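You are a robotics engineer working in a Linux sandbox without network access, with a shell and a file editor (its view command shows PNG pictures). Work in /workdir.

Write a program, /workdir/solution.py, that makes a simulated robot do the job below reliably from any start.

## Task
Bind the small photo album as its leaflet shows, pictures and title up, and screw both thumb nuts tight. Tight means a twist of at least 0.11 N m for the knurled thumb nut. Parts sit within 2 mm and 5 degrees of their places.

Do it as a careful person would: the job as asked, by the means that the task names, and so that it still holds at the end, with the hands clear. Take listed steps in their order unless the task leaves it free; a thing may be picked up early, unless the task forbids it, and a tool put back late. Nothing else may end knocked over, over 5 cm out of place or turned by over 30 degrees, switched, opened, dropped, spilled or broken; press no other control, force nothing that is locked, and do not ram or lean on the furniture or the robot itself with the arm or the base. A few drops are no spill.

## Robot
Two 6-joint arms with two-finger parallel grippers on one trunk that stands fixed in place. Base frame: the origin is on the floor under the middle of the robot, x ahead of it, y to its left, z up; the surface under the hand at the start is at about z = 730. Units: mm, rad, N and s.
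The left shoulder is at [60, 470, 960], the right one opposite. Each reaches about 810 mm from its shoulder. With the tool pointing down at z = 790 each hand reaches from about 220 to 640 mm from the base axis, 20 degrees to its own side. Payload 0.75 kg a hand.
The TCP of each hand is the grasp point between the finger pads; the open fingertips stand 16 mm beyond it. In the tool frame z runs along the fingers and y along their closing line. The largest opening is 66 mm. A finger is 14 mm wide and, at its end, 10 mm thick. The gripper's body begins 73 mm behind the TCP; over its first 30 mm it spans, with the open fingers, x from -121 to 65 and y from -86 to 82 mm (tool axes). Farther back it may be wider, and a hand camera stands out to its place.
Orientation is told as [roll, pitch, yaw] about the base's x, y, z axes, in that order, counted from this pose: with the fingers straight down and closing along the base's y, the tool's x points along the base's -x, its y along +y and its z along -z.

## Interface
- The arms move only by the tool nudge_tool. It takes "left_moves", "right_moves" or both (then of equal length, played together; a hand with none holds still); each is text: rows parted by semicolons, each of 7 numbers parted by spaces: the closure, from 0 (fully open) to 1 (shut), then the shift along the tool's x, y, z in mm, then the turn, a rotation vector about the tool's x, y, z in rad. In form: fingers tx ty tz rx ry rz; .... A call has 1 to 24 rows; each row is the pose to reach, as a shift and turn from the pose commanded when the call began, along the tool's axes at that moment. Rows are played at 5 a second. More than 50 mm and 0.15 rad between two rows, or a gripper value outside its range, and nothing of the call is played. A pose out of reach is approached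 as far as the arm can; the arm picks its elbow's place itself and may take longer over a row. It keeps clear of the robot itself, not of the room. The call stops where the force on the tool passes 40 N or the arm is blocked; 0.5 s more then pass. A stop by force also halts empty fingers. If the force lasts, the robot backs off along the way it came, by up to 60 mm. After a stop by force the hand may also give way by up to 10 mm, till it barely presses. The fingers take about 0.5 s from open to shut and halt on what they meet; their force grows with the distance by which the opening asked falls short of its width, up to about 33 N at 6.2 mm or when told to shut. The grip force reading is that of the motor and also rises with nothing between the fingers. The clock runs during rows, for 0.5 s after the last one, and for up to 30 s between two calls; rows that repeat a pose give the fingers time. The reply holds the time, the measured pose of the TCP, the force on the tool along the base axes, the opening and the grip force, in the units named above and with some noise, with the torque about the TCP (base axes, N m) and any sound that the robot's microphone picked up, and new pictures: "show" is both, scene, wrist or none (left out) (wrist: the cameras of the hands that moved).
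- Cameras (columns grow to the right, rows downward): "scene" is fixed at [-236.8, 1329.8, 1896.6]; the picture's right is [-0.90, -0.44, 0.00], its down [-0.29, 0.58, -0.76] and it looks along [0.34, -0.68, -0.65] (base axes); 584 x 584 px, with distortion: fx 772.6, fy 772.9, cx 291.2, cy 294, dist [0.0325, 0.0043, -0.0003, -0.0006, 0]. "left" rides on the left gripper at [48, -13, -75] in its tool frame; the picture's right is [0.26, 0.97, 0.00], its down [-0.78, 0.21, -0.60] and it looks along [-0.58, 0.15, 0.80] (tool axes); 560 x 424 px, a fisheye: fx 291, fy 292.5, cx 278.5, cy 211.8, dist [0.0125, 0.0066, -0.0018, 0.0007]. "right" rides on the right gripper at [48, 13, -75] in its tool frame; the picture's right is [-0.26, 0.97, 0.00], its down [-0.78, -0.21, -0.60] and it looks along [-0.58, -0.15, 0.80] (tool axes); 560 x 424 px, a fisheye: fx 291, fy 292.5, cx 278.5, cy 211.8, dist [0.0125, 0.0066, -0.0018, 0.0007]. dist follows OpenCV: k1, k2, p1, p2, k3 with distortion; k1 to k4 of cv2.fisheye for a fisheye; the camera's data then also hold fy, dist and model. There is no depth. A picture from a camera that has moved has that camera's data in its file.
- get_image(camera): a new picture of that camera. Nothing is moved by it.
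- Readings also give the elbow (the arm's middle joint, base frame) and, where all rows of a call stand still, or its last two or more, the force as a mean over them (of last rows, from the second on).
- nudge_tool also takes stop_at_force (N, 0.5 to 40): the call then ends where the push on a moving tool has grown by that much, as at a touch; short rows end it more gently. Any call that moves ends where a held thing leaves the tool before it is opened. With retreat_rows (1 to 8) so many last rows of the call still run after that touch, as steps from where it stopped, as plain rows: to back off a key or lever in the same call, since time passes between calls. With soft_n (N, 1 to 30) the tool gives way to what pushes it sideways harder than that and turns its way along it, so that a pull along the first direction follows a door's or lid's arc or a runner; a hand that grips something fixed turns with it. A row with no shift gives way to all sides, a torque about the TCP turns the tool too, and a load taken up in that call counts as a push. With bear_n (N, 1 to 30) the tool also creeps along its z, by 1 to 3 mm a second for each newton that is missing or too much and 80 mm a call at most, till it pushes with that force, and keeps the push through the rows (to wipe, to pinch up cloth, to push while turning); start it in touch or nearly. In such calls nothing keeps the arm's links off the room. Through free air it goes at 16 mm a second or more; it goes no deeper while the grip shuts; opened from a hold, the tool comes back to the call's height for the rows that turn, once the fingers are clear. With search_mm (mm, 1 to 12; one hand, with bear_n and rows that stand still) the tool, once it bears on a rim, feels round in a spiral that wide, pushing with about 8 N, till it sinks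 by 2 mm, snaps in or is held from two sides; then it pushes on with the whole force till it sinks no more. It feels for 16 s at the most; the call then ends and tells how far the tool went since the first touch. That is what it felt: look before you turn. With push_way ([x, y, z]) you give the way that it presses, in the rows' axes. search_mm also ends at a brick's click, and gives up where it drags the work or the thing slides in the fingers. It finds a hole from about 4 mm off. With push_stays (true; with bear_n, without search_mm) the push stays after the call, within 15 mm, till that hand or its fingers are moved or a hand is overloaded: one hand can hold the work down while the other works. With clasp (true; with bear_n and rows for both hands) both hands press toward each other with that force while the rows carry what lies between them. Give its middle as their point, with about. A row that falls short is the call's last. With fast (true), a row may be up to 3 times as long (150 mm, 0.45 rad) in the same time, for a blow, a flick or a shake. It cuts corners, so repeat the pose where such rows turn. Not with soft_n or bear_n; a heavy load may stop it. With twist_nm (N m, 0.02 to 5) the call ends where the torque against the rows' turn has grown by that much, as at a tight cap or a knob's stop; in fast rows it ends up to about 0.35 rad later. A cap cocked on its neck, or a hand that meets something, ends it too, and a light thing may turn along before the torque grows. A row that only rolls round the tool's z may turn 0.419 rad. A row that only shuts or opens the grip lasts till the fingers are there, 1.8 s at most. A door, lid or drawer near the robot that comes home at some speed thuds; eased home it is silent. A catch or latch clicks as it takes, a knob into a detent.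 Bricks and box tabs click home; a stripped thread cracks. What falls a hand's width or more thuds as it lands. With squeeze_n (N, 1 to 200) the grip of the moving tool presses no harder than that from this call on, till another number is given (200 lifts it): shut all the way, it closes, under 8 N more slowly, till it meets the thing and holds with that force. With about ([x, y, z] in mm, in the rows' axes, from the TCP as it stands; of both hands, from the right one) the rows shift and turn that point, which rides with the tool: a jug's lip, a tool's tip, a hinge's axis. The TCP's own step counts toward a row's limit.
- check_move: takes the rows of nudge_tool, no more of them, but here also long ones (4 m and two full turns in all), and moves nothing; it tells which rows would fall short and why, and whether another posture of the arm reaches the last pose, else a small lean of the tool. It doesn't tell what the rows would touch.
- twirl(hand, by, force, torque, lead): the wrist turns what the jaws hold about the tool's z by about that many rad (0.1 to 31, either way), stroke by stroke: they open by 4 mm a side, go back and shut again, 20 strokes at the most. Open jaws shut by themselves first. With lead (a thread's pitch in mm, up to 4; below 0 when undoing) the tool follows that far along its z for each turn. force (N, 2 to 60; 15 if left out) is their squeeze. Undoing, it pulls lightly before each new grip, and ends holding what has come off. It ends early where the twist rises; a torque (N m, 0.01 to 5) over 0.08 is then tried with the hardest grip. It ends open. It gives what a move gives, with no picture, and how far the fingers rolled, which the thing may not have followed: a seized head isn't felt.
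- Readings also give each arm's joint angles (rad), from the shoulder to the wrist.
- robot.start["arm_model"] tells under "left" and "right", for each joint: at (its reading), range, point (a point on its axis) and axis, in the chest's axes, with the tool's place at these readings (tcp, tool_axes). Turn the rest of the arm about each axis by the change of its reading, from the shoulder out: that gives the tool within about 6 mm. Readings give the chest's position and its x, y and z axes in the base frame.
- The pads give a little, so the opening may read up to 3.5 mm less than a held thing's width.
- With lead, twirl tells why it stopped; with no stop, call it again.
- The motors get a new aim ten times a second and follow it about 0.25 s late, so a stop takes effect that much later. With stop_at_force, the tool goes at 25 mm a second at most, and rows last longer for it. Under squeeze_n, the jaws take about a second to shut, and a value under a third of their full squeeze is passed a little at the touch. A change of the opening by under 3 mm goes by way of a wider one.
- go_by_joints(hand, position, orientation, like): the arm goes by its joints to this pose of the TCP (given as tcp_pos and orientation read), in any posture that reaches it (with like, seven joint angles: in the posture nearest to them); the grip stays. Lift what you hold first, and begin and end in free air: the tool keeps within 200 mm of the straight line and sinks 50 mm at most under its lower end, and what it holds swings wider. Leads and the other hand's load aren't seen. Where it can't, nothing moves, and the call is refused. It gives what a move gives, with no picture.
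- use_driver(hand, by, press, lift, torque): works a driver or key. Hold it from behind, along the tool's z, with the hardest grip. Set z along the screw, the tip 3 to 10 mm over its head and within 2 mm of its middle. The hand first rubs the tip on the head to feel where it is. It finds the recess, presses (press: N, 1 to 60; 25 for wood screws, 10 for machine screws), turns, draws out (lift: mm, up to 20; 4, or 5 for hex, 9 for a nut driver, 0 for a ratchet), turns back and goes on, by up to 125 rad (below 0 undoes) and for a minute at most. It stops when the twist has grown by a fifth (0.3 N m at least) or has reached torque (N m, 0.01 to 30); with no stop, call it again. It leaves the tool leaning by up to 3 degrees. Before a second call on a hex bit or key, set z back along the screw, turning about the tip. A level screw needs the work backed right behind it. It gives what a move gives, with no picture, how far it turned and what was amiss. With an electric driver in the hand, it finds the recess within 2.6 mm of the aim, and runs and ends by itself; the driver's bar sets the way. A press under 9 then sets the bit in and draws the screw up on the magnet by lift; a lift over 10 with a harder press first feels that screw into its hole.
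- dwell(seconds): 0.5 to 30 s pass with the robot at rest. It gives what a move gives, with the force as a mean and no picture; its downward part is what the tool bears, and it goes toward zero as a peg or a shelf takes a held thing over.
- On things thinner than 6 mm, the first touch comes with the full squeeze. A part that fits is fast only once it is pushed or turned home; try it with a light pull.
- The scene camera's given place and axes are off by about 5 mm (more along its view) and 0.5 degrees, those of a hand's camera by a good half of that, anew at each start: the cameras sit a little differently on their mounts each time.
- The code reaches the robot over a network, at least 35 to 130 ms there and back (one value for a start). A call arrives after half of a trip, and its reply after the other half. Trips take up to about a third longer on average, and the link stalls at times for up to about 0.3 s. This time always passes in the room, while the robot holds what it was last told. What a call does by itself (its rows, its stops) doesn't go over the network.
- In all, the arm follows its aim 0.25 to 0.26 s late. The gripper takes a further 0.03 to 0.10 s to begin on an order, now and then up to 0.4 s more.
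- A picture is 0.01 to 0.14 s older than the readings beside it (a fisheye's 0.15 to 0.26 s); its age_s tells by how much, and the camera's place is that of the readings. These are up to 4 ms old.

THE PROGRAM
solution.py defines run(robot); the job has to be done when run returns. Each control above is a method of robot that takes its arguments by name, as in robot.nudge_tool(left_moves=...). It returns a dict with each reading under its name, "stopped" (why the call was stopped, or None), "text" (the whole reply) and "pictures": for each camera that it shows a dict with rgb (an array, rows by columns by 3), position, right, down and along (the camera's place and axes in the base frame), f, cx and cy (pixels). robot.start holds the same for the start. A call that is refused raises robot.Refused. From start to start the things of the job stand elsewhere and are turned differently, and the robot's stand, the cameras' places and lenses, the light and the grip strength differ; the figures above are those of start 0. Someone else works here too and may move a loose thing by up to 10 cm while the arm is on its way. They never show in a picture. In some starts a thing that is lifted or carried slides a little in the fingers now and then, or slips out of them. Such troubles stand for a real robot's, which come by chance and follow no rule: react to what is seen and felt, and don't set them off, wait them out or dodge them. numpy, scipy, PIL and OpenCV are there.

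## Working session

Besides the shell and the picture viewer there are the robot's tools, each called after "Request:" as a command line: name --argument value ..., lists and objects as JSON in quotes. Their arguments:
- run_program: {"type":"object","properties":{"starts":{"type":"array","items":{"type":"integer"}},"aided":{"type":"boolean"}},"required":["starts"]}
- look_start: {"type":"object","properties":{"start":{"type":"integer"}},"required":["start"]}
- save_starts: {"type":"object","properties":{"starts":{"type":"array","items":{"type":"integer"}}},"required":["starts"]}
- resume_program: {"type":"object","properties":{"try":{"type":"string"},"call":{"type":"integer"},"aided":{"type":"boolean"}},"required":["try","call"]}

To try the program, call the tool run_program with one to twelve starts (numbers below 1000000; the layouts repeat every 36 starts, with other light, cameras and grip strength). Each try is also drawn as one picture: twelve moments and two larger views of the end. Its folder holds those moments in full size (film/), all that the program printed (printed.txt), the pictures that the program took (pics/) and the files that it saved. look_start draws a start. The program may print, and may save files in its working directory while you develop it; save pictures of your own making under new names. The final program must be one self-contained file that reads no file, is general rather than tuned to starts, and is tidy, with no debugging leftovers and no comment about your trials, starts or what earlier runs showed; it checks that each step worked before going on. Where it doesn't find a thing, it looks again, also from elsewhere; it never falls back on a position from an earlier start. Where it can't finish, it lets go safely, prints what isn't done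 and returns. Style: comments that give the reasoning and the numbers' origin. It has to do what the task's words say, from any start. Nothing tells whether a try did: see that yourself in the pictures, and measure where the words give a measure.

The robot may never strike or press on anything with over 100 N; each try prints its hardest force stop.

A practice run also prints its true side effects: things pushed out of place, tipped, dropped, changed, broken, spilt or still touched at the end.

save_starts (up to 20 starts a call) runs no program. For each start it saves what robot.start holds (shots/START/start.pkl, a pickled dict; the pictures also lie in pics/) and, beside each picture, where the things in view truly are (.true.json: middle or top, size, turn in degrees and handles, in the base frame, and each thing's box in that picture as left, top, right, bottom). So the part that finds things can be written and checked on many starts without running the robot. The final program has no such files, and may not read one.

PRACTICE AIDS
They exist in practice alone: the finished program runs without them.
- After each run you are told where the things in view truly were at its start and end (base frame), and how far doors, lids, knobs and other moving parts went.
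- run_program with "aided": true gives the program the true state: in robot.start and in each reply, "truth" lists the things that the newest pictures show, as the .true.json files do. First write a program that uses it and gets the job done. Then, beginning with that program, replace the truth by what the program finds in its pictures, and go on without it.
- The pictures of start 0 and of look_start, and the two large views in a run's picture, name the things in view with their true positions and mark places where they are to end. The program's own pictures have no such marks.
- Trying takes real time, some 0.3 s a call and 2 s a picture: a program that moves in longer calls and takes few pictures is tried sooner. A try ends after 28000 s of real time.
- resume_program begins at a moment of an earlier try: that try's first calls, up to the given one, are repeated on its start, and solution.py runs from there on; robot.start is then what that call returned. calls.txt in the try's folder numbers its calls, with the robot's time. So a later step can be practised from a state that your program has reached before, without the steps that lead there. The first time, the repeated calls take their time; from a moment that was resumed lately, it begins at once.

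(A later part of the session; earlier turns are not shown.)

```bash
cd /workdir; cat src/k_job.py
```

```text
# ------------------------------------------------------------------------------------- the job

# Where to aim, relative to the posts, when a part has met their tips instead of going on.
RETRIES = [(0, 0), (0, 0), (0, 1.6), (0, -1.6), (1.6, 0), (-1.6, 0)]
EMPTY = 0.6         # an opening; the thinnest part, a page's board, holds the fingers wider apart
STROKE = 2.85       # the last joint tightens from this reading to its negative; its range is 3.14
# N m: a little over the 0.11 that is asked for. The arm stops late and so twists on until the pads
# slip on the nut's rim, which they do from about 0.14 N m with a weak grip.
TWIST = 0.125

MOST_STEPS, MOST_SETBACKS, MOST_SEARCHES = 90, 12, 3    # the job itself takes about 30 steps


class Job(Hands):
    """Does one step after another, each chosen by what the pictures show at that time."""

    def __init__(self, robot):
        super().__init__(robot)
        self.scene, self.failures, self.searches = None, [], 0
        self.part, self.hold = None, None       # what is in the hand, and how
        self.waiting = None     # the same for the left hand, while both hold something
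        self.low_edge = 1       # which of its long edges, by its own y, was nearer the fingertips

    @property
    def done(self):
        return self.scene is not None and sum(self.scene.nutted.values()) == 2

    def step(self):
        if self.scene is None:
            self.scene = self.survey()
            tell(self.scene, self.arms)  # dbg
            topple(self)  # dbg
        for x, tight in self.scene.nutted.items():
            if not tight:
                return self.screw(x)
        for part in self.scene.parts:
            if self.scene.is_threaded(part.shape, part.pose):
                return self.accept(part)
        plan = choose(self.scene, self.arms, self.failures)
        if plan is None:
            self.searches += 1
            say('search for', self.scene.next_shape.name)  # dbg
            self.search(self.scene, self.searches)
            tell(self.scene)  # dbg
            return
        plan = self.approach(plan)
        if isinstance(plan, Pull):
            self.pull(plan)
        elif plan:
            wedge = plan.wedge and inverse(plan.part.pose) @ plan.wedge.pose
            self.take(plan)
            if plan.wedge:
                self.unwedge(plan.wedge, wedge)
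            elif not (plan.wanted and self.seat() or plan.part.shape.is_blank and self.turn_over()):
                self.lay_down()

    def approach(self, plan):
        """Looks at a part from close by. Returns the plan as it then stands, if it still holds."""
        self.use(plan.arm)
        say('PLAN', describe(plan))  # dbg
        self.arm.grip(FULL_OPENING)
        far, near = plan.stations(self.scene)
        self.arm.travel(far)
        views = [self.arm.look()]
        self.arm.glide(near)
        views.append(self.arm.look())
        self.scene.update(views)
        if not plan.part.seen:      # it may have been moved between the two pictures
            say('  unseen')  # dbg
            self.arm.glide(far)
            self.scene.update([views[1], self.arm.look()])
            self.arm.glide(near)
        anew = choose(self.scene, self.arms, self.failures, plan)
        say('  anew', describe(anew))  # dbg
        if anew is None or anew.arm is not plan.arm or anew.part is not plan.part:
            return None
        step = step_between(plan.tool, anew.tool)
        if np.linalg.norm(step[:3]) > 35 or np.linalg.norm(step[3:]) > 0.4:
            return None
        return anew

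    def take(self, plan):
        arm, part, shape = self.arm, plan.part, plan.part.shape
        arm.grip(opening_for(shape))
        arm.glide(backed(plan.tool, 28), 10)
        arm.glide(backed(plan.tool, 14), 6)
        arm.trim(backed(plan.tool, 14), [(0, 0, FINGERTIP)], 0.9)
        self.failures.append(plan.tool)
        # Fingers that can't reach the full depth are pressed lightly on what is beneath them.
        arm.sink(arm.tool[2, 3] - plan.tool[2, 3] + min(plan.lift, 3.0), 4)
        say('  down', sb(plan.tool, arm.tool))  # dbg
        arm.relax()
        try:
            arm.grip(0)
        except Stopped:     # the fingers have scraped along what is beneath them
            arm.take_aim()
            arm.grip(0)
        say('  closed', arm.opening, sb(plan.tool, arm.tool))  # dbg
        if not EMPTY < arm.opening < shape.width + 3:
            self.scene.parts.remove(part)       # if it is there, the next pictures will show it
            raise Setback(f"the fingers missed the {shape.name}")
        self.part, self.hold = part, centred(shape, inverse(arm.tool) @ part.pose, arm.opening)
        self.low_edge = np.sign(part.pose[:3, 1] @ arm.tool[:3, 2])
        # A part that reaches under the edge of the robot's stand is drawn out as it rises.
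        below, under = arm.tool, STAND_FRONT + 5 - carry(part.pose, shape.top())[:, 0].min()
        if under > 0:
            arm.glide(backed(below, 20), 8)
        arm.glide(pose((max(under, 0), 0, 0)) @ backed(below, 45), 8)
        view = self.measure_hold()
        self.failures.pop()
        if rider := self.scene.rider(part, arm.tool @ self.hold, view):
            arm.glide(backed(below, 12), 8)
            arm.glide(below, 4, free=False)
            self.let_go(arm.tool @ self.hold).riders.append(rider)
            raise Setback(f"the {rider.shape.name} comes up with the {shape.name}")
        self.scene.ground.free[self.scene.ground.cells(carry(part.pose, shape.top(2, 6)))] = 1

    def may_hold(self, shape):
        """Whether the opening suits a part; a page may be held by its photos, 36 mm wide."""
        least = 30 if shape.is_page else shape.width - 5
        return least < self.arm.opening < shape.width + 3

    def measure_hold(self):
        """Measures how the part sits in the fingers, where it may slide; returns the picture."""
        arm, shape = self.arm, self.part.shape
        view = arm.look()
        if not self.may_hold(shape):
            raise Setback(f"the {shape.name} has slipped")
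        roll = 0.005 if shape is SPACER_STRIP else 0.06     # a spacer is too narrow to show it
        doubts = [spread(3, 1, 2, roll, 0.06, 0.015), spread(10, 2, 6, 2.5 * roll, 0.25, 0.03)]
        if shape is NUT:
            doubts = [spread(2, 0.5, 1, 0.01, 0.01, 0.01), spread(4, 0.5, 3, 0.01, 0.01, 0.01)]
        for doubt in doubts:
            fit = Fit(shape, [view], arm.tool @ self.hold, doubt)
            say('  hold', sb(self.hold, inverse(arm.tool) @ fit.pose), 'n%d %.2f' % (fit.support, fit.share), arm.opening)  # dbg
            if believable(fit) and fit.share > 0.5:
                break
        if believable(fit):
            self.hold = inverse(arm.tool) @ fit.pose
        elif shape is not NUT:      # the fingers hide most of a nut
            raise Setback(f"the {shape.name} isn't to be seen in the fingers")
        return view

    def let_go(self, place):
        """Opens the fingers and draws back; the part is taken to lie at this pose."""
        arm, part = self.arm, self.part
        arm.relax()
        arm.grip(opening_for(part.shape))
        self.part = None
        part.put_at(place)
        arm.glide(backed(arm.tool, 50), 8)
        arm.grip(FULL_OPENING)
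        return part

    def seat(self):
        """Puts the held part in its place. Returns False if it can't be done with this hold."""
        plan = plan_seating(self.scene, self.arm, self.part, self.hold)
        if plan is None:
            return False
        return (self.set_on_post if self.part.shape is NUT else self.thread)(plan[0])

    def holding(self, place, height, aside=(0, 0)):
        """The tool's pose that has the held part at a height over a place."""
        return pose((*aside, height)) @ place @ inverse(self.hold)

    def heights(self):
        """How far each hole of the held part is above its seat."""
        return self.scene.offsets(self.part.shape, self.arm.tool @ self.hold)[1]

    def thread(self, seat):
        """Lowers a leaf over both posts. It is on once it has sunk well below their tips."""
        arm, shape, tips = self.arm, self.part.shape, POST_TOP - self.scene.stack_height
        arm.travel(self.holding(seat, tips + 35))
        self.measure_hold()
        for aside in RETRIES:
            plan = plan_seating(self.scene, arm, self.part, self.hold, [seat])
            if plan is None:
                return False
            arm.glide(self.holding(seat, tips + 15, aside), 7)
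            arm.glide(self.holding(seat, tips + 5, aside), 4)
            self.measure_hold()
            arm.trim(self.holding(seat, tips + 5, aside), carry(self.hold, shape.holes), 0.6)
            say('  over', sb(raised(seat, tips), arm.tool @ self.hold))  # dbg
            depth = np.clip(tips - plan[1], 7, 10)
            arm.sink(self.heights().mean() - tips + depth, 3)
            self.measure_hold()
            say('  in', sb(raised(seat, tips), arm.tool @ self.hold), self.heights() - tips, 'lift %.1f' % plan[1])  # dbg
            if self.heights().max() < tips - depth / 2:
                if self.heights().mean() > plan[1] + 2:
                    arm.glide(self.holding(seat, plan[1]), 4, free=False)
                self.inspect(self.let_go(seat))
                return True
            arm.glide(raised(arm.tool, 25), 6, free=False)
        raise Setback(f"the {shape.name} doesn't go onto the posts")

    def set_on_post(self, seat):
        """Lowers a nut onto its post, where it holds so that lifting it would lift the album.

        It sinks by only 3.5 mm, and a picture doesn't tell its height that well. So it is first
        touched down on the front cover, 35 mm from the post.
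        """
        arm, scene = self.arm, self.scene
        beside = seat.copy()
        beside[:3, 3] = carry(scene.jig, (0.45 * scene.free_post, 10, scene.stack_height))
        arm.travel(self.holding(beside, 30))
        for aside in RETRIES:
            self.measure_hold()
            arm.glide(self.holding(beside, 20), 8)
            arm.glide(self.holding(beside, 3), 4)
            if not arm.touch_down(5):
                raise Setback("the nut doesn't meet the front cover")
            # The picture is sure only across its line of sight.
            nut = arm.tool @ self.hold
            sight = nut[:3, 3] - arm.kinematics.camera_pose(arm.joints)[:3, 3]
            say('  gauge %.1f' % (nut[2, 3] - beside[2, 3]))  # dbg
            self.hold = inverse(arm.tool) @ pose(sight * (beside - nut)[2, 3] / sight[2]) @ nut
            arm.glide(self.holding(beside, 28), 8)
            arm.glide(self.holding(seat, NUT_SINKS + 18, aside), 8)
            arm.glide(self.holding(seat, NUT_SINKS + 5, aside), 4)
            if arm.trim(self.holding(seat, NUT_SINKS + 5, aside), [self.hold[:3, 3]], 0.5) > 2:
                arm.glide(raised(arm.tool, 15), 6)
                continue
            say('  over', sb(seat, arm.tool @ self.hold))  # dbg
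            arm.sink(self.heights()[0], 3)
            arm.touch_down(3)
            say('  in', sb(seat, arm.tool @ self.hold))  # dbg
            miss, height = scene.offsets(NUT, arm.tool @ self.hold)
            if miss[0] < 4 and height[0] < 0.6 * NUT_SINKS:
                self.let_go(seat)
                return True
            arm.glide(raised(arm.tool, 20), 6, free=False)
        raise Setback("the nut doesn't go onto its post")

    def inspect(self, part):
        """Measures where a part that was just let go has come to lie."""
        views = [self.arm.look()]
        self.arm.glide(backed(self.arm.tool, 40))
        views.append(self.arm.look())
        fit = confirmed(part.shape, views, part.pose, spread(2, 2, 3, 0.04, 0.04, 0.02), part.shape is NUT)
        say('  PLACED', part.shape.name, fit and (sb(part.pose, fit.pose), round(fit.support), round(fit.share, 2)))  # dbg
        if fit:
            part.take_over(fit)
        else:
            self.scene.parts.remove(part)
            self.look_at(self.scene, part.middle)

    def accept(self, part):
        """Takes a part that is on the posts into the album."""
        scene = self.scene
        if part.shape is NUT:
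            scene.nutted[scene.free_post] = False
        else:
            if scene.offsets(part.shape, part.pose)[1].max() > 2.5:
                self.press_down(part)
            scene.stacked.append(part.shape)
        scene.parts.remove(part)
        self.failures.clear()
        self.searches = 0
        say('DONE', part.shape.name)  # dbg

    def upright_over(self, spot):
        """Takes the arm that best reaches a spot, and returns its tool's pose, fingertips there."""
        places = [tool_pose(*spot + (0, 0, FINGERTIP), yaw) for yaw in np.arange(8) * np.pi / 4]
        options = [(reach_costs(arm, place[None])[0] + 0.1 * (arm is not self.arm), arm, place)
                   for arm in self.arms for place in places if arm.reaches(place, raised(place, 60))]
        if not options:
            raise Setback("no hand reaches the posts")
        _, arm, place = min(options, key=lambda option: option[0])
        self.use(arm)
        return place

    def press_down(self, part):
        """Pushes a leaf that hangs on the posts down, beside the hole that is higher."""
        say('  press down', self.scene.offsets(part.shape, part.pose))  # dbg
        higher = max(part.shape.holes, key=lambda hole: carry(part.pose, hole)[2])
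        spot = carry(part.pose, higher * (0.6, 1, 1))
        place = self.upright_over(np.r_[spot[:2], JIG_TOP + self.scene.stack_height])
        self.arm.grip(0)
        self.arm.travel(raised(place, 45))
        self.arm.glide(raised(place, -2), 4, free=False)
        self.arm.glide(raised(place, 45), 10)

    def lay_down(self):
        """Lays the held part where it is out of the way and easy to take again."""
        arm, part = self.arm, self.part
        grasp = inverse(self.hold)
        if part.shape is NUT:       # as nearly upright as the hand can set it down
            grasp = (tool_pose(0, 0, NUT_HEAD + 1.5, 0, np.clip(tilt_of(grasp), TILTS[0], TILTS[-1]))
                     @ pose(-carry(self.hold, (0, 0, NUT_HEAD))))
        elif arm.opening < part.shape.height + 1:   # on its edge; leaning, it falls back as it lay
            grasp = (pose((0, self.low_edge * part.shape.width / 2, 2), (self.low_edge * 0.35, 0, 0))
                     @ inverse(centred(SPACER_STRIP, self.hold, 0)))
        place = plan_parking(self.scene, self.arms, arm, part, grasp)
        say('  lay down', place is not None and show(place))  # dbg
        if place is None:
            place, grasp = part.pose, inverse(self.hold)
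        arm.travel(backed(place @ grasp, 45))
        if part.shape is not NUT:
            with contextlib.suppress(Setback):      # if it can't be seen, it is laid down blindly
                self.measure_hold()
                grasp = inverse(self.hold)
        arm.glide(backed(place @ grasp, 14), 10)
        arm.glide(place @ grasp, 5, free=False)
        self.let_go(place).laid = True

    def turn_over(self):
        """Tips the held leaf onto its other side. Returns False if this hold doesn't allow it."""
        plan = plan_turning(self.scene, self.arm, self.part, inverse(self.hold))
        say('  turn over', plan and (show(plan[0]), plan[1], self.arm.joints_for(plan[0])))  # dbg
        if plan is None:
            return False
        tool, spot = plan
        self.arm.travel(raised(tool, 120))
        self.arm.glide(raised(tool, 15))
        self.arm.glide(raised(tool, -2), 5, free=False)
        self.scene.parts.remove(self.let_go(pose(spot)))
        self.look_at(self.scene, spot)
        tell(self.scene)  # dbg
        return True

    def unwedge(self, spacer, wedge):
        """Draws a spacer out of the held page with the other hand, and lays both down."""
        holder, (left, right) = self.arm, self.arms
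        helper = right if holder is left else left
        place, grasp, drawn = plan_parting(holder, helper, self.hold, wedge)
        say('  parting', show(place), show(grasp), show(drawn), holder.joints_for(place @ inverse(self.hold)), helper.joints_for(place @ grasp))  # dbg
        holder.travel(place @ inverse(self.hold))
        self.measure_hold()
        place = holder.tool @ self.hold
        try:
            helper.grip(40)
            helper.travel(place @ grasp @ pose((0, 0, -90)))
            helper.glide(place @ grasp, 10)
            helper.look()  # dbg
            helper.grip(0)
            say('  gripped', sb(place @ grasp, helper.tool), helper.opening)  # dbg
            if not abs(helper.opening - SPACER_WIDTH) < 4:
                raise Setback("the second hand missed the spacer")
            grip = centred(SPACER_STRIP, inverse(helper.tool) @ place @ wedge, helper.opening)
            experiment(self, holder, helper, place, grasp, drawn, wedge)  # dbg
        except Setback:
            helper.take_aim()
            helper.grip(40)
            helper.glide(helper.tool @ pose((0, 0, -70)))
            helper.park()
            raise
        # The left hand waits, since the table reaches under it there.
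        loads = {holder: (self.part, self.hold), helper: (spacer, grip)}
        self.arm, (self.part, self.hold), self.waiting = right, loads[right], loads[left]
        left.park()
        self.get_clear()

    def pull(self, plan):
        arm = self.arm
        self.failures.append(plan.tool)
        arm.grip(0)
        arm.glide(plan.tool @ pose((0, 0, -40)), 10)
        arm.glide(plan.tool @ pose((0, 0, -12)), 8)
        arm.glide(raised(plan.tool, -1.5), 4, free=False)
        say('  hook', sb(plan.tool, arm.tool))  # dbg
        arm.glide(pose(plan.way) @ raised(plan.tool, -1.5), 6, free=False)
        arm.glide(pose(-0.15 * plan.way) @ raised(arm.tool, 8), 6, free=False)
        arm.rise()
        self.scene.parts.remove(plan.part)
        self.look_at(self.scene, plan.part.middle + plan.way / 2)

    def screw(self, x):
        """Runs a nut down its post, in strokes of the last joint alone, until it resists twice.

        The arm stops a quarter of a second late, and meanwhile the fingers roll off a nut that is
        fast. So the strokes are slow, and slower still once the nut has resisted.
        """
        top = self.upright_over(self.scene.post(x)[:3, 3] - (0, 0, 1))
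        arm, resisted = self.arm, False
        top = top @ pose(rotation=(0, 0, arm.joints_for(top)[5] * arm.kinematics.unscrews - STROKE))
        arm.grip(opening_for(NUT))
        arm.travel(raised(top, 30))
        for stroke in range(16):
            place = raised(top, -0.5 * min(stroke, 6))      # the nut sinks 0.7 mm with a stroke
            miss = (arm.tool - place)[:3, 3]
            if np.linalg.norm(miss) > 4:
                arm.glide(raised(place, 14), 6)
                arm.glide(raised(place, 1), 4)
            elif miss[2] > 1:
                arm.press(miss[2])
            arm.trim(place, [(0, 0, FINGERTIP)], 0.6 if stroke == 0 or resisted else 1.2)
            arm.relax()
            arm.grip(0)
            if not self.may_hold(NUT):
                del self.scene.nutted[x]
                raise Setback("there is no nut on the post")
            before = arm.tool  # dbg
            if stroke % 8 == 0 and not resisted:        # a light push makes the thread catch
                arm.press(3)
            try:
                arm.roll(*((STROKE - 1.5, 0.07) if resisted else (-STROKE, 0.22)), twist_nm=TWIST)
                resisted = False
                say('    ', stroke, 'free', (before - place)[:3, 3], (arm.tool - place)[:3, 3], arm.last[arm.side + '_ft_torque'][2], arm.last[arm.side + '_gripper_force'])  # dbg
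            except Stopped as stop:
                twisted = "torque" in str(stop)
                self.scene.nutted[x], resisted = resisted and twisted, twisted
                say('    ', stroke, 'STOP', (before - place)[:3, 3], (arm.tool - place)[:3, 3], 'at %.2f' % (arm.joints[5] * arm.kinematics.unscrews), arm.last[arm.side + '_gripper_force'])  # dbg
                arm.take_aim()
            arm.relax()
            arm.grip(opening_for(NUT))
            spy(arm, stroke)  # dbg
            if self.scene.nutted[x]:
                arm.glide(raised(arm.tool, 50), 8)
                return
            if np.linalg.norm((arm.tool - place)[:2, 3]) > 3:
                arm.glide(raised(arm.tool, 20), 6)
            arm.roll(STROKE)
        raise Setback("the nut doesn't come tight")

    def get_clear(self):
        """After a setback: draws the hand up and lays down what it still holds."""
        arm, scene = self.arm, self.scene
        arm.take_aim()
        arm.grip(0 if self.part else min(FULL_OPENING, max(arm.opening + 8, opening_for(NUT))))
        if self.part and arm.opening < EMPTY:
            scene.parts.remove(self.part)
            self.part = None
        elif self.part and scene.is_threaded(self.part.shape, arm.tool @ self.hold):
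            self.let_go(arm.tool @ self.hold)
        arm.rise()
        if self.part:
            self.lay_down()
        if self.waiting:
            self.use(self.arms[0])
            (self.part, self.hold), self.waiting = self.waiting, None
            self.get_clear()

    def recover(self):
        """Gets clear and looks at what has become of the spot where the hand was."""
        spot = carry(self.arm.tool, (0, 0, FINGERTIP))
        self.get_clear()
        if self.scene:
            self.look_at(self.scene, spot)
            tell(self.scene)  # dbg

    def work(self):
        """Goes on until the album is bound, or until too many steps have failed."""
        setbacks, shaken = [], False
        for _ in range(MOST_STEPS):
            try:
                if shaken:
                    self.recover()
                shaken = False
                self.step()
            except (Setback, self.arm.robot.Refused, np.linalg.LinAlgError) as setback:
                say('SETBACK', setback)  # dbg
                setbacks, shaken = setbacks + [setback], True
            if self.done or len(setbacks) > MOST_SETBACKS or self.searches > MOST_SEARCHES:
                break
            if self.arm.robot.n > CAP: break  # dbg
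        print('setbacks', len(setbacks), 'calls', self.arm.robot.n, 'cpu %.0f' % time.process_time())  # dbg
        if setbacks and not self.done:
            print(f"The last setback was that {setbacks[-1]}.")

    def leave(self):
        """Lets go of whatever is still held, takes the hand away and tells what isn't done."""
        for act in (self.get_clear, self.arm.park):
            with contextlib.suppress(Setback, self.arm.robot.Refused):
                act()
        stacked, nutted = (self.scene.stacked, self.scene.nutted) if self.scene else ([], {})
        undone = [f"the {shape.name} isn't on the posts" for shape in LEAVES[len(stacked):]]
        undone += ["a thumb nut isn't tight"] * (2 - sum(nutted.values()))
        print("Not done: " + "; ".join(undone) + "." if undone else "The album is bound.")


def centred(shape, hold, opening):
    """A hold as the jaws make it: they turn a part square and push it to their middle."""
    if shape is NUT:
        return pose((0, -carry(hold, (0, 0, NUT_HEAD))[1], 0)) @ hold
    side = np.sign(hold[1, 1])
    along = unit(hold[:3, 0] * (1, 0, 1))
    across = (0, side, 0) if shape is SPACER_STRIP else unit(hold[:3, 1] - hold[:3, 1] @ along * along)
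    # A page that is held by its photos sits off the middle; the pads give by about 1.3 mm.
    aside = side * max(0.0, shape.width - opening - 1.3) / 2 * shape.is_page
    return pose((hold[0, 3], aside, hold[2, 3]),
                np.column_stack([along, across, np.cross(along, across)]))


def run(robot):
    robot = Tap(robot)  # dbg
    job = Job(robot)
    try:
        job.work()
    finally:
        job.leave()
```

```bash
cd /workdir; cat src/i_planning.py
```

```text
# ------------------------------------------------------------------------------------ planning
# A hold is a part's pose in the tool's axes. Choices are weighed by costs without a unit.

GRIP_DEPTH = 2.5            # how far the fingertips reach below a leaf where there is room
NUT_DEPTH = 5.5             # and beyond the middle of a nut's head
TILTS = np.radians(np.arange(-30, 51, 5))       # beyond these the gripper's body meets the table
REGRASP_COST = 4.0          # of laying a part down somewhere better and taking it again
STAND_FRONT, STAND_TOP = 184.0, 847.0           # the robot's own stand, with a margin
# The hand's outermost points: the ends of the fingers' rail, the camera, the bracket opposite
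# to it and the fingers' backs.
HAND = np.array([(x, side * y, z) for side in (-1, 1) for x, y, z in (
    (10, 86, -73), (-10, 86, -73), (65, 15, -73), (65, 15, -100), (-110, 20, -88),
    (-125, 20, -125), (-24, 30, -38), (10, 45, -55), (-10, 45, -55))], float)


def opening_for(shape):
    """Five millimetres to spare on each side, as far as the gripper opens."""
    return min(FULL_OPENING, shape.width + 10)


def spots_of(places, points):
    """The same points carried by each of several poses."""
    turned = np.asarray(points, float) @ places[..., :3, :3].swapaxes(-1, -2)
    return turned + places[..., None, :3, 3]


def tilt_of(tools):
    return np.arctan2(-tools[..., 2, 0], -tools[..., 2, 2])


def reach_costs(arm, tools):
    """An arm's cost for each pose; it is endless where the hand would meet the robot's stand."""
    points = spots_of(tools, HAND)
    meets = ((points[..., 0] < STAND_FRONT) & (points[..., 2] < STAND_TOP)).any(-1)
    return np.where(meets, np.inf, arm.kinematics.stretch(tools))


class Relief:
    """The heights of all that the hand must keep clear of, with 2 mm to spare all round."""

    CELL = 1.5
    CORNER, SIZE = np.array([0.0, -600.0]), np.array([600, 900])
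    BODY = patch(180, 164, -73, 26, middle=(-28, 0))        # the gripper's, from its description

    def __init__(self, scene, without, floor=TABLE):
        points = scene.surface(without)
        points = points[np.argsort(points[:, 2])]
        heights = np.full(self.SIZE, floor, np.float32)
        heights[self.cells(points)] = points[:, 2]
        self.heights, self.wide, self.broad = (cv2.dilate(heights, np.ones((cells, cells)))
                                               for cells in (3, 9, 17))

    def cells(self, points):
        index = np.clip(np.int32((points[..., :2] - self.CORNER) / self.CELL), 0, self.SIZE - 1)
        return index[..., 0], index[..., 1]

    def under(self, points):
        return self.heights[self.cells(points)]

    def lift(self, tools, shape=None, wide=False):
        """How far the tool must rise from each pose to grip or free a part there, or stay shut.

        With `wide` the fingers keep 6 mm away from things.
        """
        held, inner = (shape.width / 2, opening_for(shape) / 2) if shape else (0, 0)
        finger = [(x, y, FINGERTIP) for x in (-7, 0, 7)
                  for y in (held, inner, inner + 5, inner + 9.5)]
        finger += [(x, inner + y, FINGERTIP - rise) for rise in (12, 40)
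                   for x in (-7 - 0.35 * rise, 0, 8 + 0.2 * rise) for y in (0, 9.5 + 0.5 * rise)]
        fingers = spots_of(tools, np.vstack([finger, np.multiply(finger, (1, -1, 1))]))
        body = spots_of(tools, self.BODY)
        below = (self.wide if wide else self.heights)[self.cells(fingers)]
        return np.maximum((below - fingers[..., 2]).max(1, initial=0),
                          (self.broad[self.cells(body)] - body[..., 2]).max(1) + 3)


# Across a leaf, with the camera toward either end, at any offset from the middle and any tilt.
LEAF_GRASPS = np.array([flip @ tool_pose(offset, 0, 0, 0, tilt) @ pose((0, 0, -FINGERTIP))
                        for flip in (np.eye(4), HALF_TURN) for offset in range(-75, 76, 10)
                        for tilt in TILTS])


def rolled(place, angle, height=0.0):
    """A leaf's pose, turned about a line along it."""
    return place @ pose((0, 0, height), (angle, 0, 0)) @ pose((0, 0, -height))


def grip_frame(part):
    """A part's pose as the hand takes it. A spacer is too narrow to tell its roll."""
    if part.shape is not SPACER_STRIP:
        return part.pose
    return rolled(part.pose, -np.arctan2(*part.pose[2, 1:3]), SPACER / 2)


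def leaf_grasps(part, relief):
    """Poses of the tool at a leaf or spacer, what each lacks of the full depth, and its cost."""
    shape, place = part.shape, grip_frame(part)
    # The hand leans sideways as the leaf does, or 3 degrees less so that its lower finger gets
    # deeper. Gripped more askew, a leaf turns onto its edge in the jaws.
    eases = (0, -0.05 * np.sign(place[2, 1])) if abs(place[2, 1]) > 0.05 else (0,)
    frames = np.repeat([rolled(place, ease) for ease in eases], len(LEAF_GRASPS), axis=0)
    tools = frames @ np.tile(LEAF_GRASPS, (len(eases), 1, 1))
    corners = [(x, side * shape.width / 2, FINGERTIP) for side in (-1, 1) for x in (-7, 7)]
    higher_tip = spots_of(inverse(place) @ tools, corners)[..., 2].reshape(-1, 2, 2).min(2).max(1)
    tools[:, :3, 3] -= frames[:, :3, 2] * (higher_tip + GRIP_DEPTH)[:, None]
    lift = relief.lift(tools, shape)
    tools[:, :3, 3] += frames[:, :3, 2] * lift[:, None]
    # Under 1.5 mm of bite a grasp grows doubtful; on a page the photos' edge may still catch.
    lacking = np.maximum(0, lift - GRIP_DEPTH - (shape.thickness - 1.5))
    return tools, lift, (0.15 * lift + (0.4 if shape.is_page else 2.0) * lacking ** 1.5
                         + 0.12 * np.minimum(relief.lift(tools, shape, wide=True), 5))


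def nut_grasps(part, relief):
    """Poses of the tool at a nut's head. The jaws close across the axis of one that leans."""
    axis, asides = part.pose[:3, 2], np.array([-3.5, 0, 3.5])
    yaws = np.arange(24) * np.pi / 12
    if lean_of(part.pose) > 0.3:
        yaws = np.arctan2(axis[1], axis[0]) + np.array([0, np.pi])
    tools = np.array([tool_pose(*carry(part.pose, (0, 0, NUT_HEAD)), yaw, tilt)
                      @ pose((aside, 0, NUT_DEPTH - FINGERTIP))
                      for yaw in yaws for tilt in TILTS for aside in asides])
    lift = relief.lift(tools, NUT)
    tools[:, 2, 3] += lift
    # Laid down at the utmost tilt, the nut should stand nearly upright.
    tilts = tilt_of(inverse(part.pose) @ tools)
    return tools, lift, ((lift / 2.5) ** 2 + abs(np.resize(asides, len(tools))) / 3
                         + abs(tilts - np.clip(tilts, TILTS[0], TILTS[-1])) / 0.05)


def seating_costs(arm, shape, grasps, seats, relief, leeway=1.0):
    """What it costs to bring a part to each seat (rows) with each grasp (in the part's axes).

    Also returns how far above its seat it must be let go, which is little for a leaf: one that
    falls down the posts tends to wedge. A spacer is let go over the photos beside it.
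    """
    tools = (np.array(seats)[:, None] @ grasps).reshape(-1, 4, 4)
    lift = relief.lift(tools, shape)
    tilt = tilt_of(tools)
    limit = {SPACER_STRIP: 3.0, NUT: -3.5}.get(shape, 0.0) + 4 * leeway
    possible = ((lift < limit) & (abs(tools[:, 2, 1]) < 0.09 * leeway)
                & (abs(tilt - 0.1) < 0.45 + 0.1 * leeway))
    costs = np.where(possible, reach_costs(arm, tools) + (tilt / 0.38) ** 2, np.inf)
    return costs.reshape(len(seats), -1), lift.reshape(len(seats), -1)


def offset_of(grasps):
    """How far from a leaf's middle the fingertips are, toward the camera's end."""
    return spots_of(grasps, [(0, 0, FINGERTIP)])[..., 0, 0] * -np.sign(grasps[..., 1, 1])


def offset_costs(shape, grasps):
    """Best is an offset of 20 mm: then the camera sees both holes of a held leaf."""
    leeway = {SPACER_STRIP: 30, NUT: np.inf}.get(shape, 45)
    return ((offset_of(grasps) - 20) / leeway) ** 2


def failure_costs(tools, failures):
    """Poses near one at which the hand has failed are shunned."""
    apart = [np.linalg.norm((tools - failure)[:, :3, 1:] * (60, 20, 1), axis=(1, 2))
             for failure in failures]
    return sum(3 * np.exp(-(distance / 20) ** 2) for distance in apart)


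def reaches_from_above(arm, tool):
    return arm.reaches(tool, backed(tool, 100))


class Grasp:
    """The cheapest way to take a part: straight to its seat or, failing that, to lay it down.

    A hand that is `poised` over the part stays there unless another grasp is clearly better.
    """

    def __init__(self, scene, arms, part, seats, failures, poised=None):
        self.part, self.wedge, self.cost = part, scene.wedge_in(part), np.inf
        self.wanted = bool(seats) and not part.may_be_rolled and not self.wedge
        shape, relief = part.shape, Relief(scene, part)
        tools, lifts, costs = (nut_grasps if shape is NUT else leaf_grasps)(part, relief)
        costs = costs + failure_costs(tools, failures)
        grasps = inverse(grip_frame(part)) @ tools
        awkward = offset_costs(shape, grasps) + (tilt_of(tools) / 0.9) ** 2
        if shape.is_blank:      # it is to tip over, so it is taken by its end and from beyond it
            awkward = np.minimum(((offset_of(grasps) - 65) / 15) ** 2
                                 + ((tilt_of(tools) - 0.8) / 0.2) ** 2, 2 * REGRASP_COST + awkward)
        if self.wedge:          # the hand keeps away from the spacer, to make room for the other
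            crossing = grasps[:, 0, 0] * carry(inverse(part.pose), self.wedge.middle)[0]
            awkward = (((offset_of(grasps) - 40) / 20) ** 2 + ((tilt_of(tools) - 0.5) / 0.3) ** 2
                       + 4 * REGRASP_COST * (crossing > 0))
        options = []
        for arm in arms:
            taking = costs + reach_costs(arm, tools)
            if poised:
                apart = np.linalg.norm((tools - poised.tool)[:, :3] * (40, 40, 40, 1), axis=(1, 2))
                taking += np.where(arm is poised.arm, np.minimum(apart / 40, 0.8), 0.8)
            ways = [(None, REGRASP_COST * bool(seats) + awkward / 2)]
            if self.wanted:
                ways += zip(seats, seating_costs(arm, shape, grasps, seats, relief)[0] + awkward)
            options += [(taking[i] + cost[i], arm, seat, i) for seat, cost in ways
                        for i in np.flatnonzero(taking + cost < 60)]
        reaches = functools.cache(lambda arm, i: reaches_from_above(arm, tools[i]))
        for total, arm, seat, i in sorted(options, key=lambda option: option[0])[:600]:
            if reaches(arm, i) and (seat is None or reaches_from_above(arm, seat @ grasps[i])):
                self.cost, self.arm, self.tool, self.lift = total, arm, tools[i], lifts[i]
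                self.direct = seat is not None  # dbg
                break

    def stations(self, scene):
        """Where the hand looks at the part from, on its way down."""
        height = max(40, Relief(scene, None).lift(self.tool[None], FRONT_COVER)[0] + 15)
        return backed(self.tool, height + 55), backed(self.tool, height)


class Pull:
    """The cheapest way to draw a leaf from where the hand can't straddle it.

    That is close to the robot's stand or far out. The shut fingers reach in at a slant, hook
    behind the leaf and go by `way`, toward the middle of the table.
    """

    def __init__(self, scene, arms, part, failures):
        # Heights are off by a millimetre or two, but the table is never above what lies on it.
        place, half = grip_frame(part), part.shape.width / 2
        self.part, self.cost, relief = part, np.inf, Relief(scene, part, min(TABLE, place[2, 3]))
        across, lengths = unit(np.cross(place[:3, 0], (0, 0, 1))), np.arange(0, 91, 5.0)
        # A page is pulled more unwillingly than a spacer, since it may plough under others.
        effort = (2 if part.shape is SPACER_STRIP else 3) * REGRASP_COST
        # Hooked at its middle, a leaf slides as it lies and needs room all along. Hooked near an
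        # end, it turns, and its other end swings back toward the table's edge: a second choice.
        hooks = [(0, 0, np.linspace(-85, 85, 35))]
        hooks += itertools.product((-75, -60, -45, 45, 60, 75), (-0.4, 0, 0.4), [None])
        # A roll about the fingers gets the last joint away from the end of its range.
        for (offset, swerve, edge), roll, side, tilt in itertools.product(
                hooks, (0, -0.3, 0.3), (-1, 1), (0.55, 0.7)):
            back = carry(place, (offset, side * half, 0))
            front = carry(place, [(x, -side * half, 0) for x in ([offset] if offset else edge)])
            way = turn((0, 0, swerve)) @ across * side
            hook = back - across * side * (6 + 10 * abs(swerve)) - (0, 0, GRIP_DEPTH)
            tool = (tool_pose(*hook, np.arctan2(way[1], way[0]), tilt) @ pose(rotation=(0, 0, roll))
                    @ pose((-7, 0, -FINGERTIP)))
            lifts = relief.lift(np.array([pose(way * length) @ tool for length in lengths]))
            ahead = relief.under(front + (lengths + 3)[:, None, None] * way)
            count = np.cumprod((lifts < GRIP_DEPTH + 2 + 5 * abs(roll))
                               & (ahead < front[:, 2] + 4).all(1)).sum()
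            if count < 5 or not scene.ground.table[scene.ground.cells(hook)]:
                continue
            tool, way = raised(tool, lifts[:count].max()), way * lengths[count - 1]
            for arm in arms:
                middle = (380, scene.jig[1, 3] + 0.3 * arm.kinematics.shoulder[1])
                before, after = (np.linalg.norm(spot[:2] - middle) for spot in (back, back + way))
                cost = (effort + after / 200 + (after - before) / 25
                        + abs(swerve) + tilt + 2 * abs(roll) + 2 * bool(offset)
                        + (reach_costs(arm, tool[None]) + failure_costs(tool[None], failures))[0])
                if (after < before - 10 and cost < self.cost
                        and arm.reaches(tool, pose(way) @ tool, tool @ pose((0, 0, -150)))):
                    self.cost, self.arm, self.tool, self.way = cost, arm, tool, way

    def stations(self, scene):
        """The fingers go in along their own length, which passes under the edge of the stand."""
        return self.tool @ pose((0, 0, -150)), self.tool @ pose((0, 0, -95))


def plan_seating(scene, arm, part, hold, seats=None):
    """The seat for a held part and the height over it at which to let go; None if none suits."""
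    seats, grasp = seats or scene.seats(part.shape), inverse(hold)
    costs, lifts = seating_costs(arm, part.shape, grasp[None], seats, Relief(scene, part), 1.8)
    return next(((seats[i], lifts[i, 0]) for i in np.argsort(costs[:, 0])
                 if costs[i, 0] < np.inf and reaches_from_above(arm, seats[i] @ grasp)), None)


def resting_places(scene, shape, relief):
    """Level poses in which a part can lie, on free table or across a rest, and their costs."""
    ground = scene.ground
    free = (ground.free > 0.5) & (relief.under(ground.SPOTS) == TABLE)
    room = cv2.distanceTransform(cv2.medianBlur(np.uint8(free), 3), cv2.DIST_L2, 3) * ground.CELL
    spots = ground.SPOTS[::4, ::4][room[::4, ::4] > shape.width / 2 + 12] + (0, 0, TABLE)
    places = np.tile([flat_pose(0, 0, 0, yaw) for yaw in np.arange(24) * np.pi / 12],
                     (len(spots), 1, 1))
    places[:, :3, 3] = np.repeat(spots, 24, axis=0)
    outline = patch(shape.length, shape.width, step=12)
    spare = room[ground.cells(spots_of(places, outline))].min(1, initial=99)
    places, costs = places[spare > 7], 18 / np.minimum(spare[spare > 7], 30)
    # Rails give the fingers room to reach below a leaf. Laid over one rail only, it tips by some
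    # degrees until its other end is on the table.
    across = [(rest @ flat_pose(x, y, RAIL_HEIGHT, np.radians(side * 90 + skew)), abs(y) / 70)
              for rest, length in scene.rests for side in (-1, 1) for skew in (-30, -15, 0, 15, 30)
              for y in (-100, -80, -12, 0, 12, 80, 100) for x in np.arange(-length, length, 8)
              if abs(x) + 60 * abs(np.tan(np.radians(skew))) + shape.width / 4 + 15 < length / 2]
    if across and shape is not NUT:
        across, tipping = map(np.array, zip(*across))
        around = spots_of(across, patch(shape.length + 10, shape.width + 10, step=8))
        clear = (np.isin(relief.under(around) - TABLE, (0, REST_BOARD, RAIL_HEIGHT)).all(1)
                 & (ground.table[ground.cells(around)].mean(1) > 0.9))
        places, costs = np.vstack([places, across[clear]]), np.r_[costs, tipping[clear]]
    return places, costs + np.linalg.norm(places[:, :2, 3] - scene.jig[:2, 3], axis=1) / 300


def plan_parking(scene, arms, arm, part, grasp):
    """Where to lay a held part down so that it can be taken to its seat from there.

    `grasp` is the tool's pose in the part's axes. Returns the part's pose as it is let go.
    """
    shape, relief = part.shape, Relief(scene, part)
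    places, costs = resting_places(scene, shape, relief)
    costs += reach_costs(arm, places @ grasp)
    order = np.argsort(costs)[:min(4000, np.isfinite(costs).sum())]
    places, costs = places[order], costs[order]
    # The next grasps that would do, reckoned with the fingertips as low as the part's underside.
    nexts = np.array([flip @ tool_pose(offset * (shape is not NUT), 0, 7 * abs(np.sin(tilt)), 0, tilt)
                      @ pose((0, 0, -FINGERTIP)) for flip in (np.eye(4), HALF_TURN)
                      for offset in (20, 40) for tilt in TILTS[2:-2:2]])
    onward = np.full(len(places), 2 * REGRASP_COST)
    for other in arms:
        seating = seating_costs(other, shape, nexts, scene.seats(shape), relief)[0].min(0)
        onward = np.minimum(onward, (reach_costs(other, places[:, None] @ nexts) + seating
                                     + offset_costs(shape, nexts)).min(1, initial=np.inf))
    lifts = relief.lift(places @ grasp, shape)
    for i in np.argsort(costs + onward + lifts / 8)[:400]:
        place = raised(places[i], lifts[i])
        if reaches_from_above(arm, place @ grasp):
            return place
    return None


def plan_turning(scene, arm, part, grasp):
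    """Where a held leaf can stand on its far end, 20 degrees past upright, and tip over.

    It falls between the open fingers and, if it is held by its end and from beyond it, past the
    hand. Returns the tool's pose and the spot where the leaf will lie, or None.
    """
    if offset_of(grasp) < 40 or tilt_of(grasp) < 0.45:
        return None
    places, costs = resting_places(scene, part.shape, Relief(scene, part))
    costs[places[:, 2, 3] > TABLE] = np.inf
    end = (LENGTH / 2, 0, 0)
    tools = (places @ pose(end, (0, -np.radians(110), 0)) @ pose(end)
             @ (HALF_TURN if grasp[1, 1] > 0 else np.eye(4)) @ grasp)
    costs = 3 * costs + reach_costs(arm, tools)     # room counts most, since the leaf may skid
    for i in np.argsort(costs)[:min(1000, np.isfinite(costs).sum())]:
        # With the forearm rolled by over 2 rad, the hand would swing wide on its way there.
        if arm.reaches(tools[i], raised(tools[i], 120)) and abs(arm.joints_for(tools[i])[3]) < 2:
            return tools[i], places[i, :3, 3]
    return None


def plan_parting(holder, helper, hold, wedge):
    """Where one hand can hold a page in the air while the other draws a spacer out of it.

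    `wedge` is the spacer's pose in the page's axes. Returns the page's pose and, in its axes, the
    helper's pose at the spacer and at the end of the pull.
    """
    end = max((wedge, wedge @ HALF_TURN), key=lambda end: abs(carry(end, (LENGTH / 2, 0, 0))[1]))
    grasp = end @ tool_pose(68, 0, SPACER / 2, 0, 0.85) @ pose((0, 0, -4))
    drawn = pose(unit((grasp - inverse(hold))[:3, 3] * (1, 1, 0)) * 130) @ grasp
    places = np.array([flat_pose(x, y, 830, yaw) for x in range(300, 481, 45)
                       for y in range(-150, 151, 50) for yaw in np.arange(24) * np.pi / 12])
    holding, gripping = places @ inverse(hold), places @ grasp
    # The farther each wrist is on its own side, the more room the arms have.
    wrists = [spots_of(tools, [(0, 0, -WRIST_TO_TCP)])[:, 0] for tools in (holding, gripping)]
    room = (wrists[0] - wrists[1])[:, 1] * np.sign(holder.kinematics.shoulder[1])
    costs = (reach_costs(holder, holding) + reach_costs(helper, gripping)
             + reach_costs(helper, places @ drawn) - room / 100
             + np.linalg.norm(places[:, :2, 3] - AHEAD - (30, 60), axis=1) / 300)
    for i in np.argsort(costs)[:np.isfinite(costs).sum()]:
        if (room[i] > 100 and holder.reaches(holding[i], raised(holding[i], 40))
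                and helper.reaches(gripping[i], gripping[i] @ pose((0, 0, -90)), places[i] @ drawn)):
            return places[i], grasp, drawn
    raise Setback("the hands can't both reach the page that has a spacer stuck in it")


def choose(scene, arms, failures, poised=None):
    """The next move: the part whose turn it is or else what lies on it or over its seat."""
    shape, options = scene.next_shape, []
    in_the_way = [part for part in scene.parts if scene.is_over_seat(part)]
    for part in scene.of(shape) or scene.of(BLANKS.get(shape)):
        first, moves = (in_the_way + [part])[0], 0
        while moves < 3 and (upper := scene.burden_of(first)):
            first, moves = upper, moves + 1
        due = first.shape is shape and all(other is first for other in in_the_way)
        plan = Grasp(scene, arms, first, scene.seats(shape) * due, failures, poised)
        if plan.cost > 2 * REGRASP_COST and first.shape is not NUT:
            plan = min(plan, Pull(scene, arms, first, failures), key=lambda plan: plan.cost)
        # A part with few edges found may be half hidden, or not there at all.
        doubtful = part.support < 60 and shape is not NUT
        options.append((plan.cost + 10 * moves + 2 * doubtful, plan))
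    cost, plan = min(options, key=lambda option: option[0], default=(np.inf, None))
    return plan if cost < np.inf else None
```

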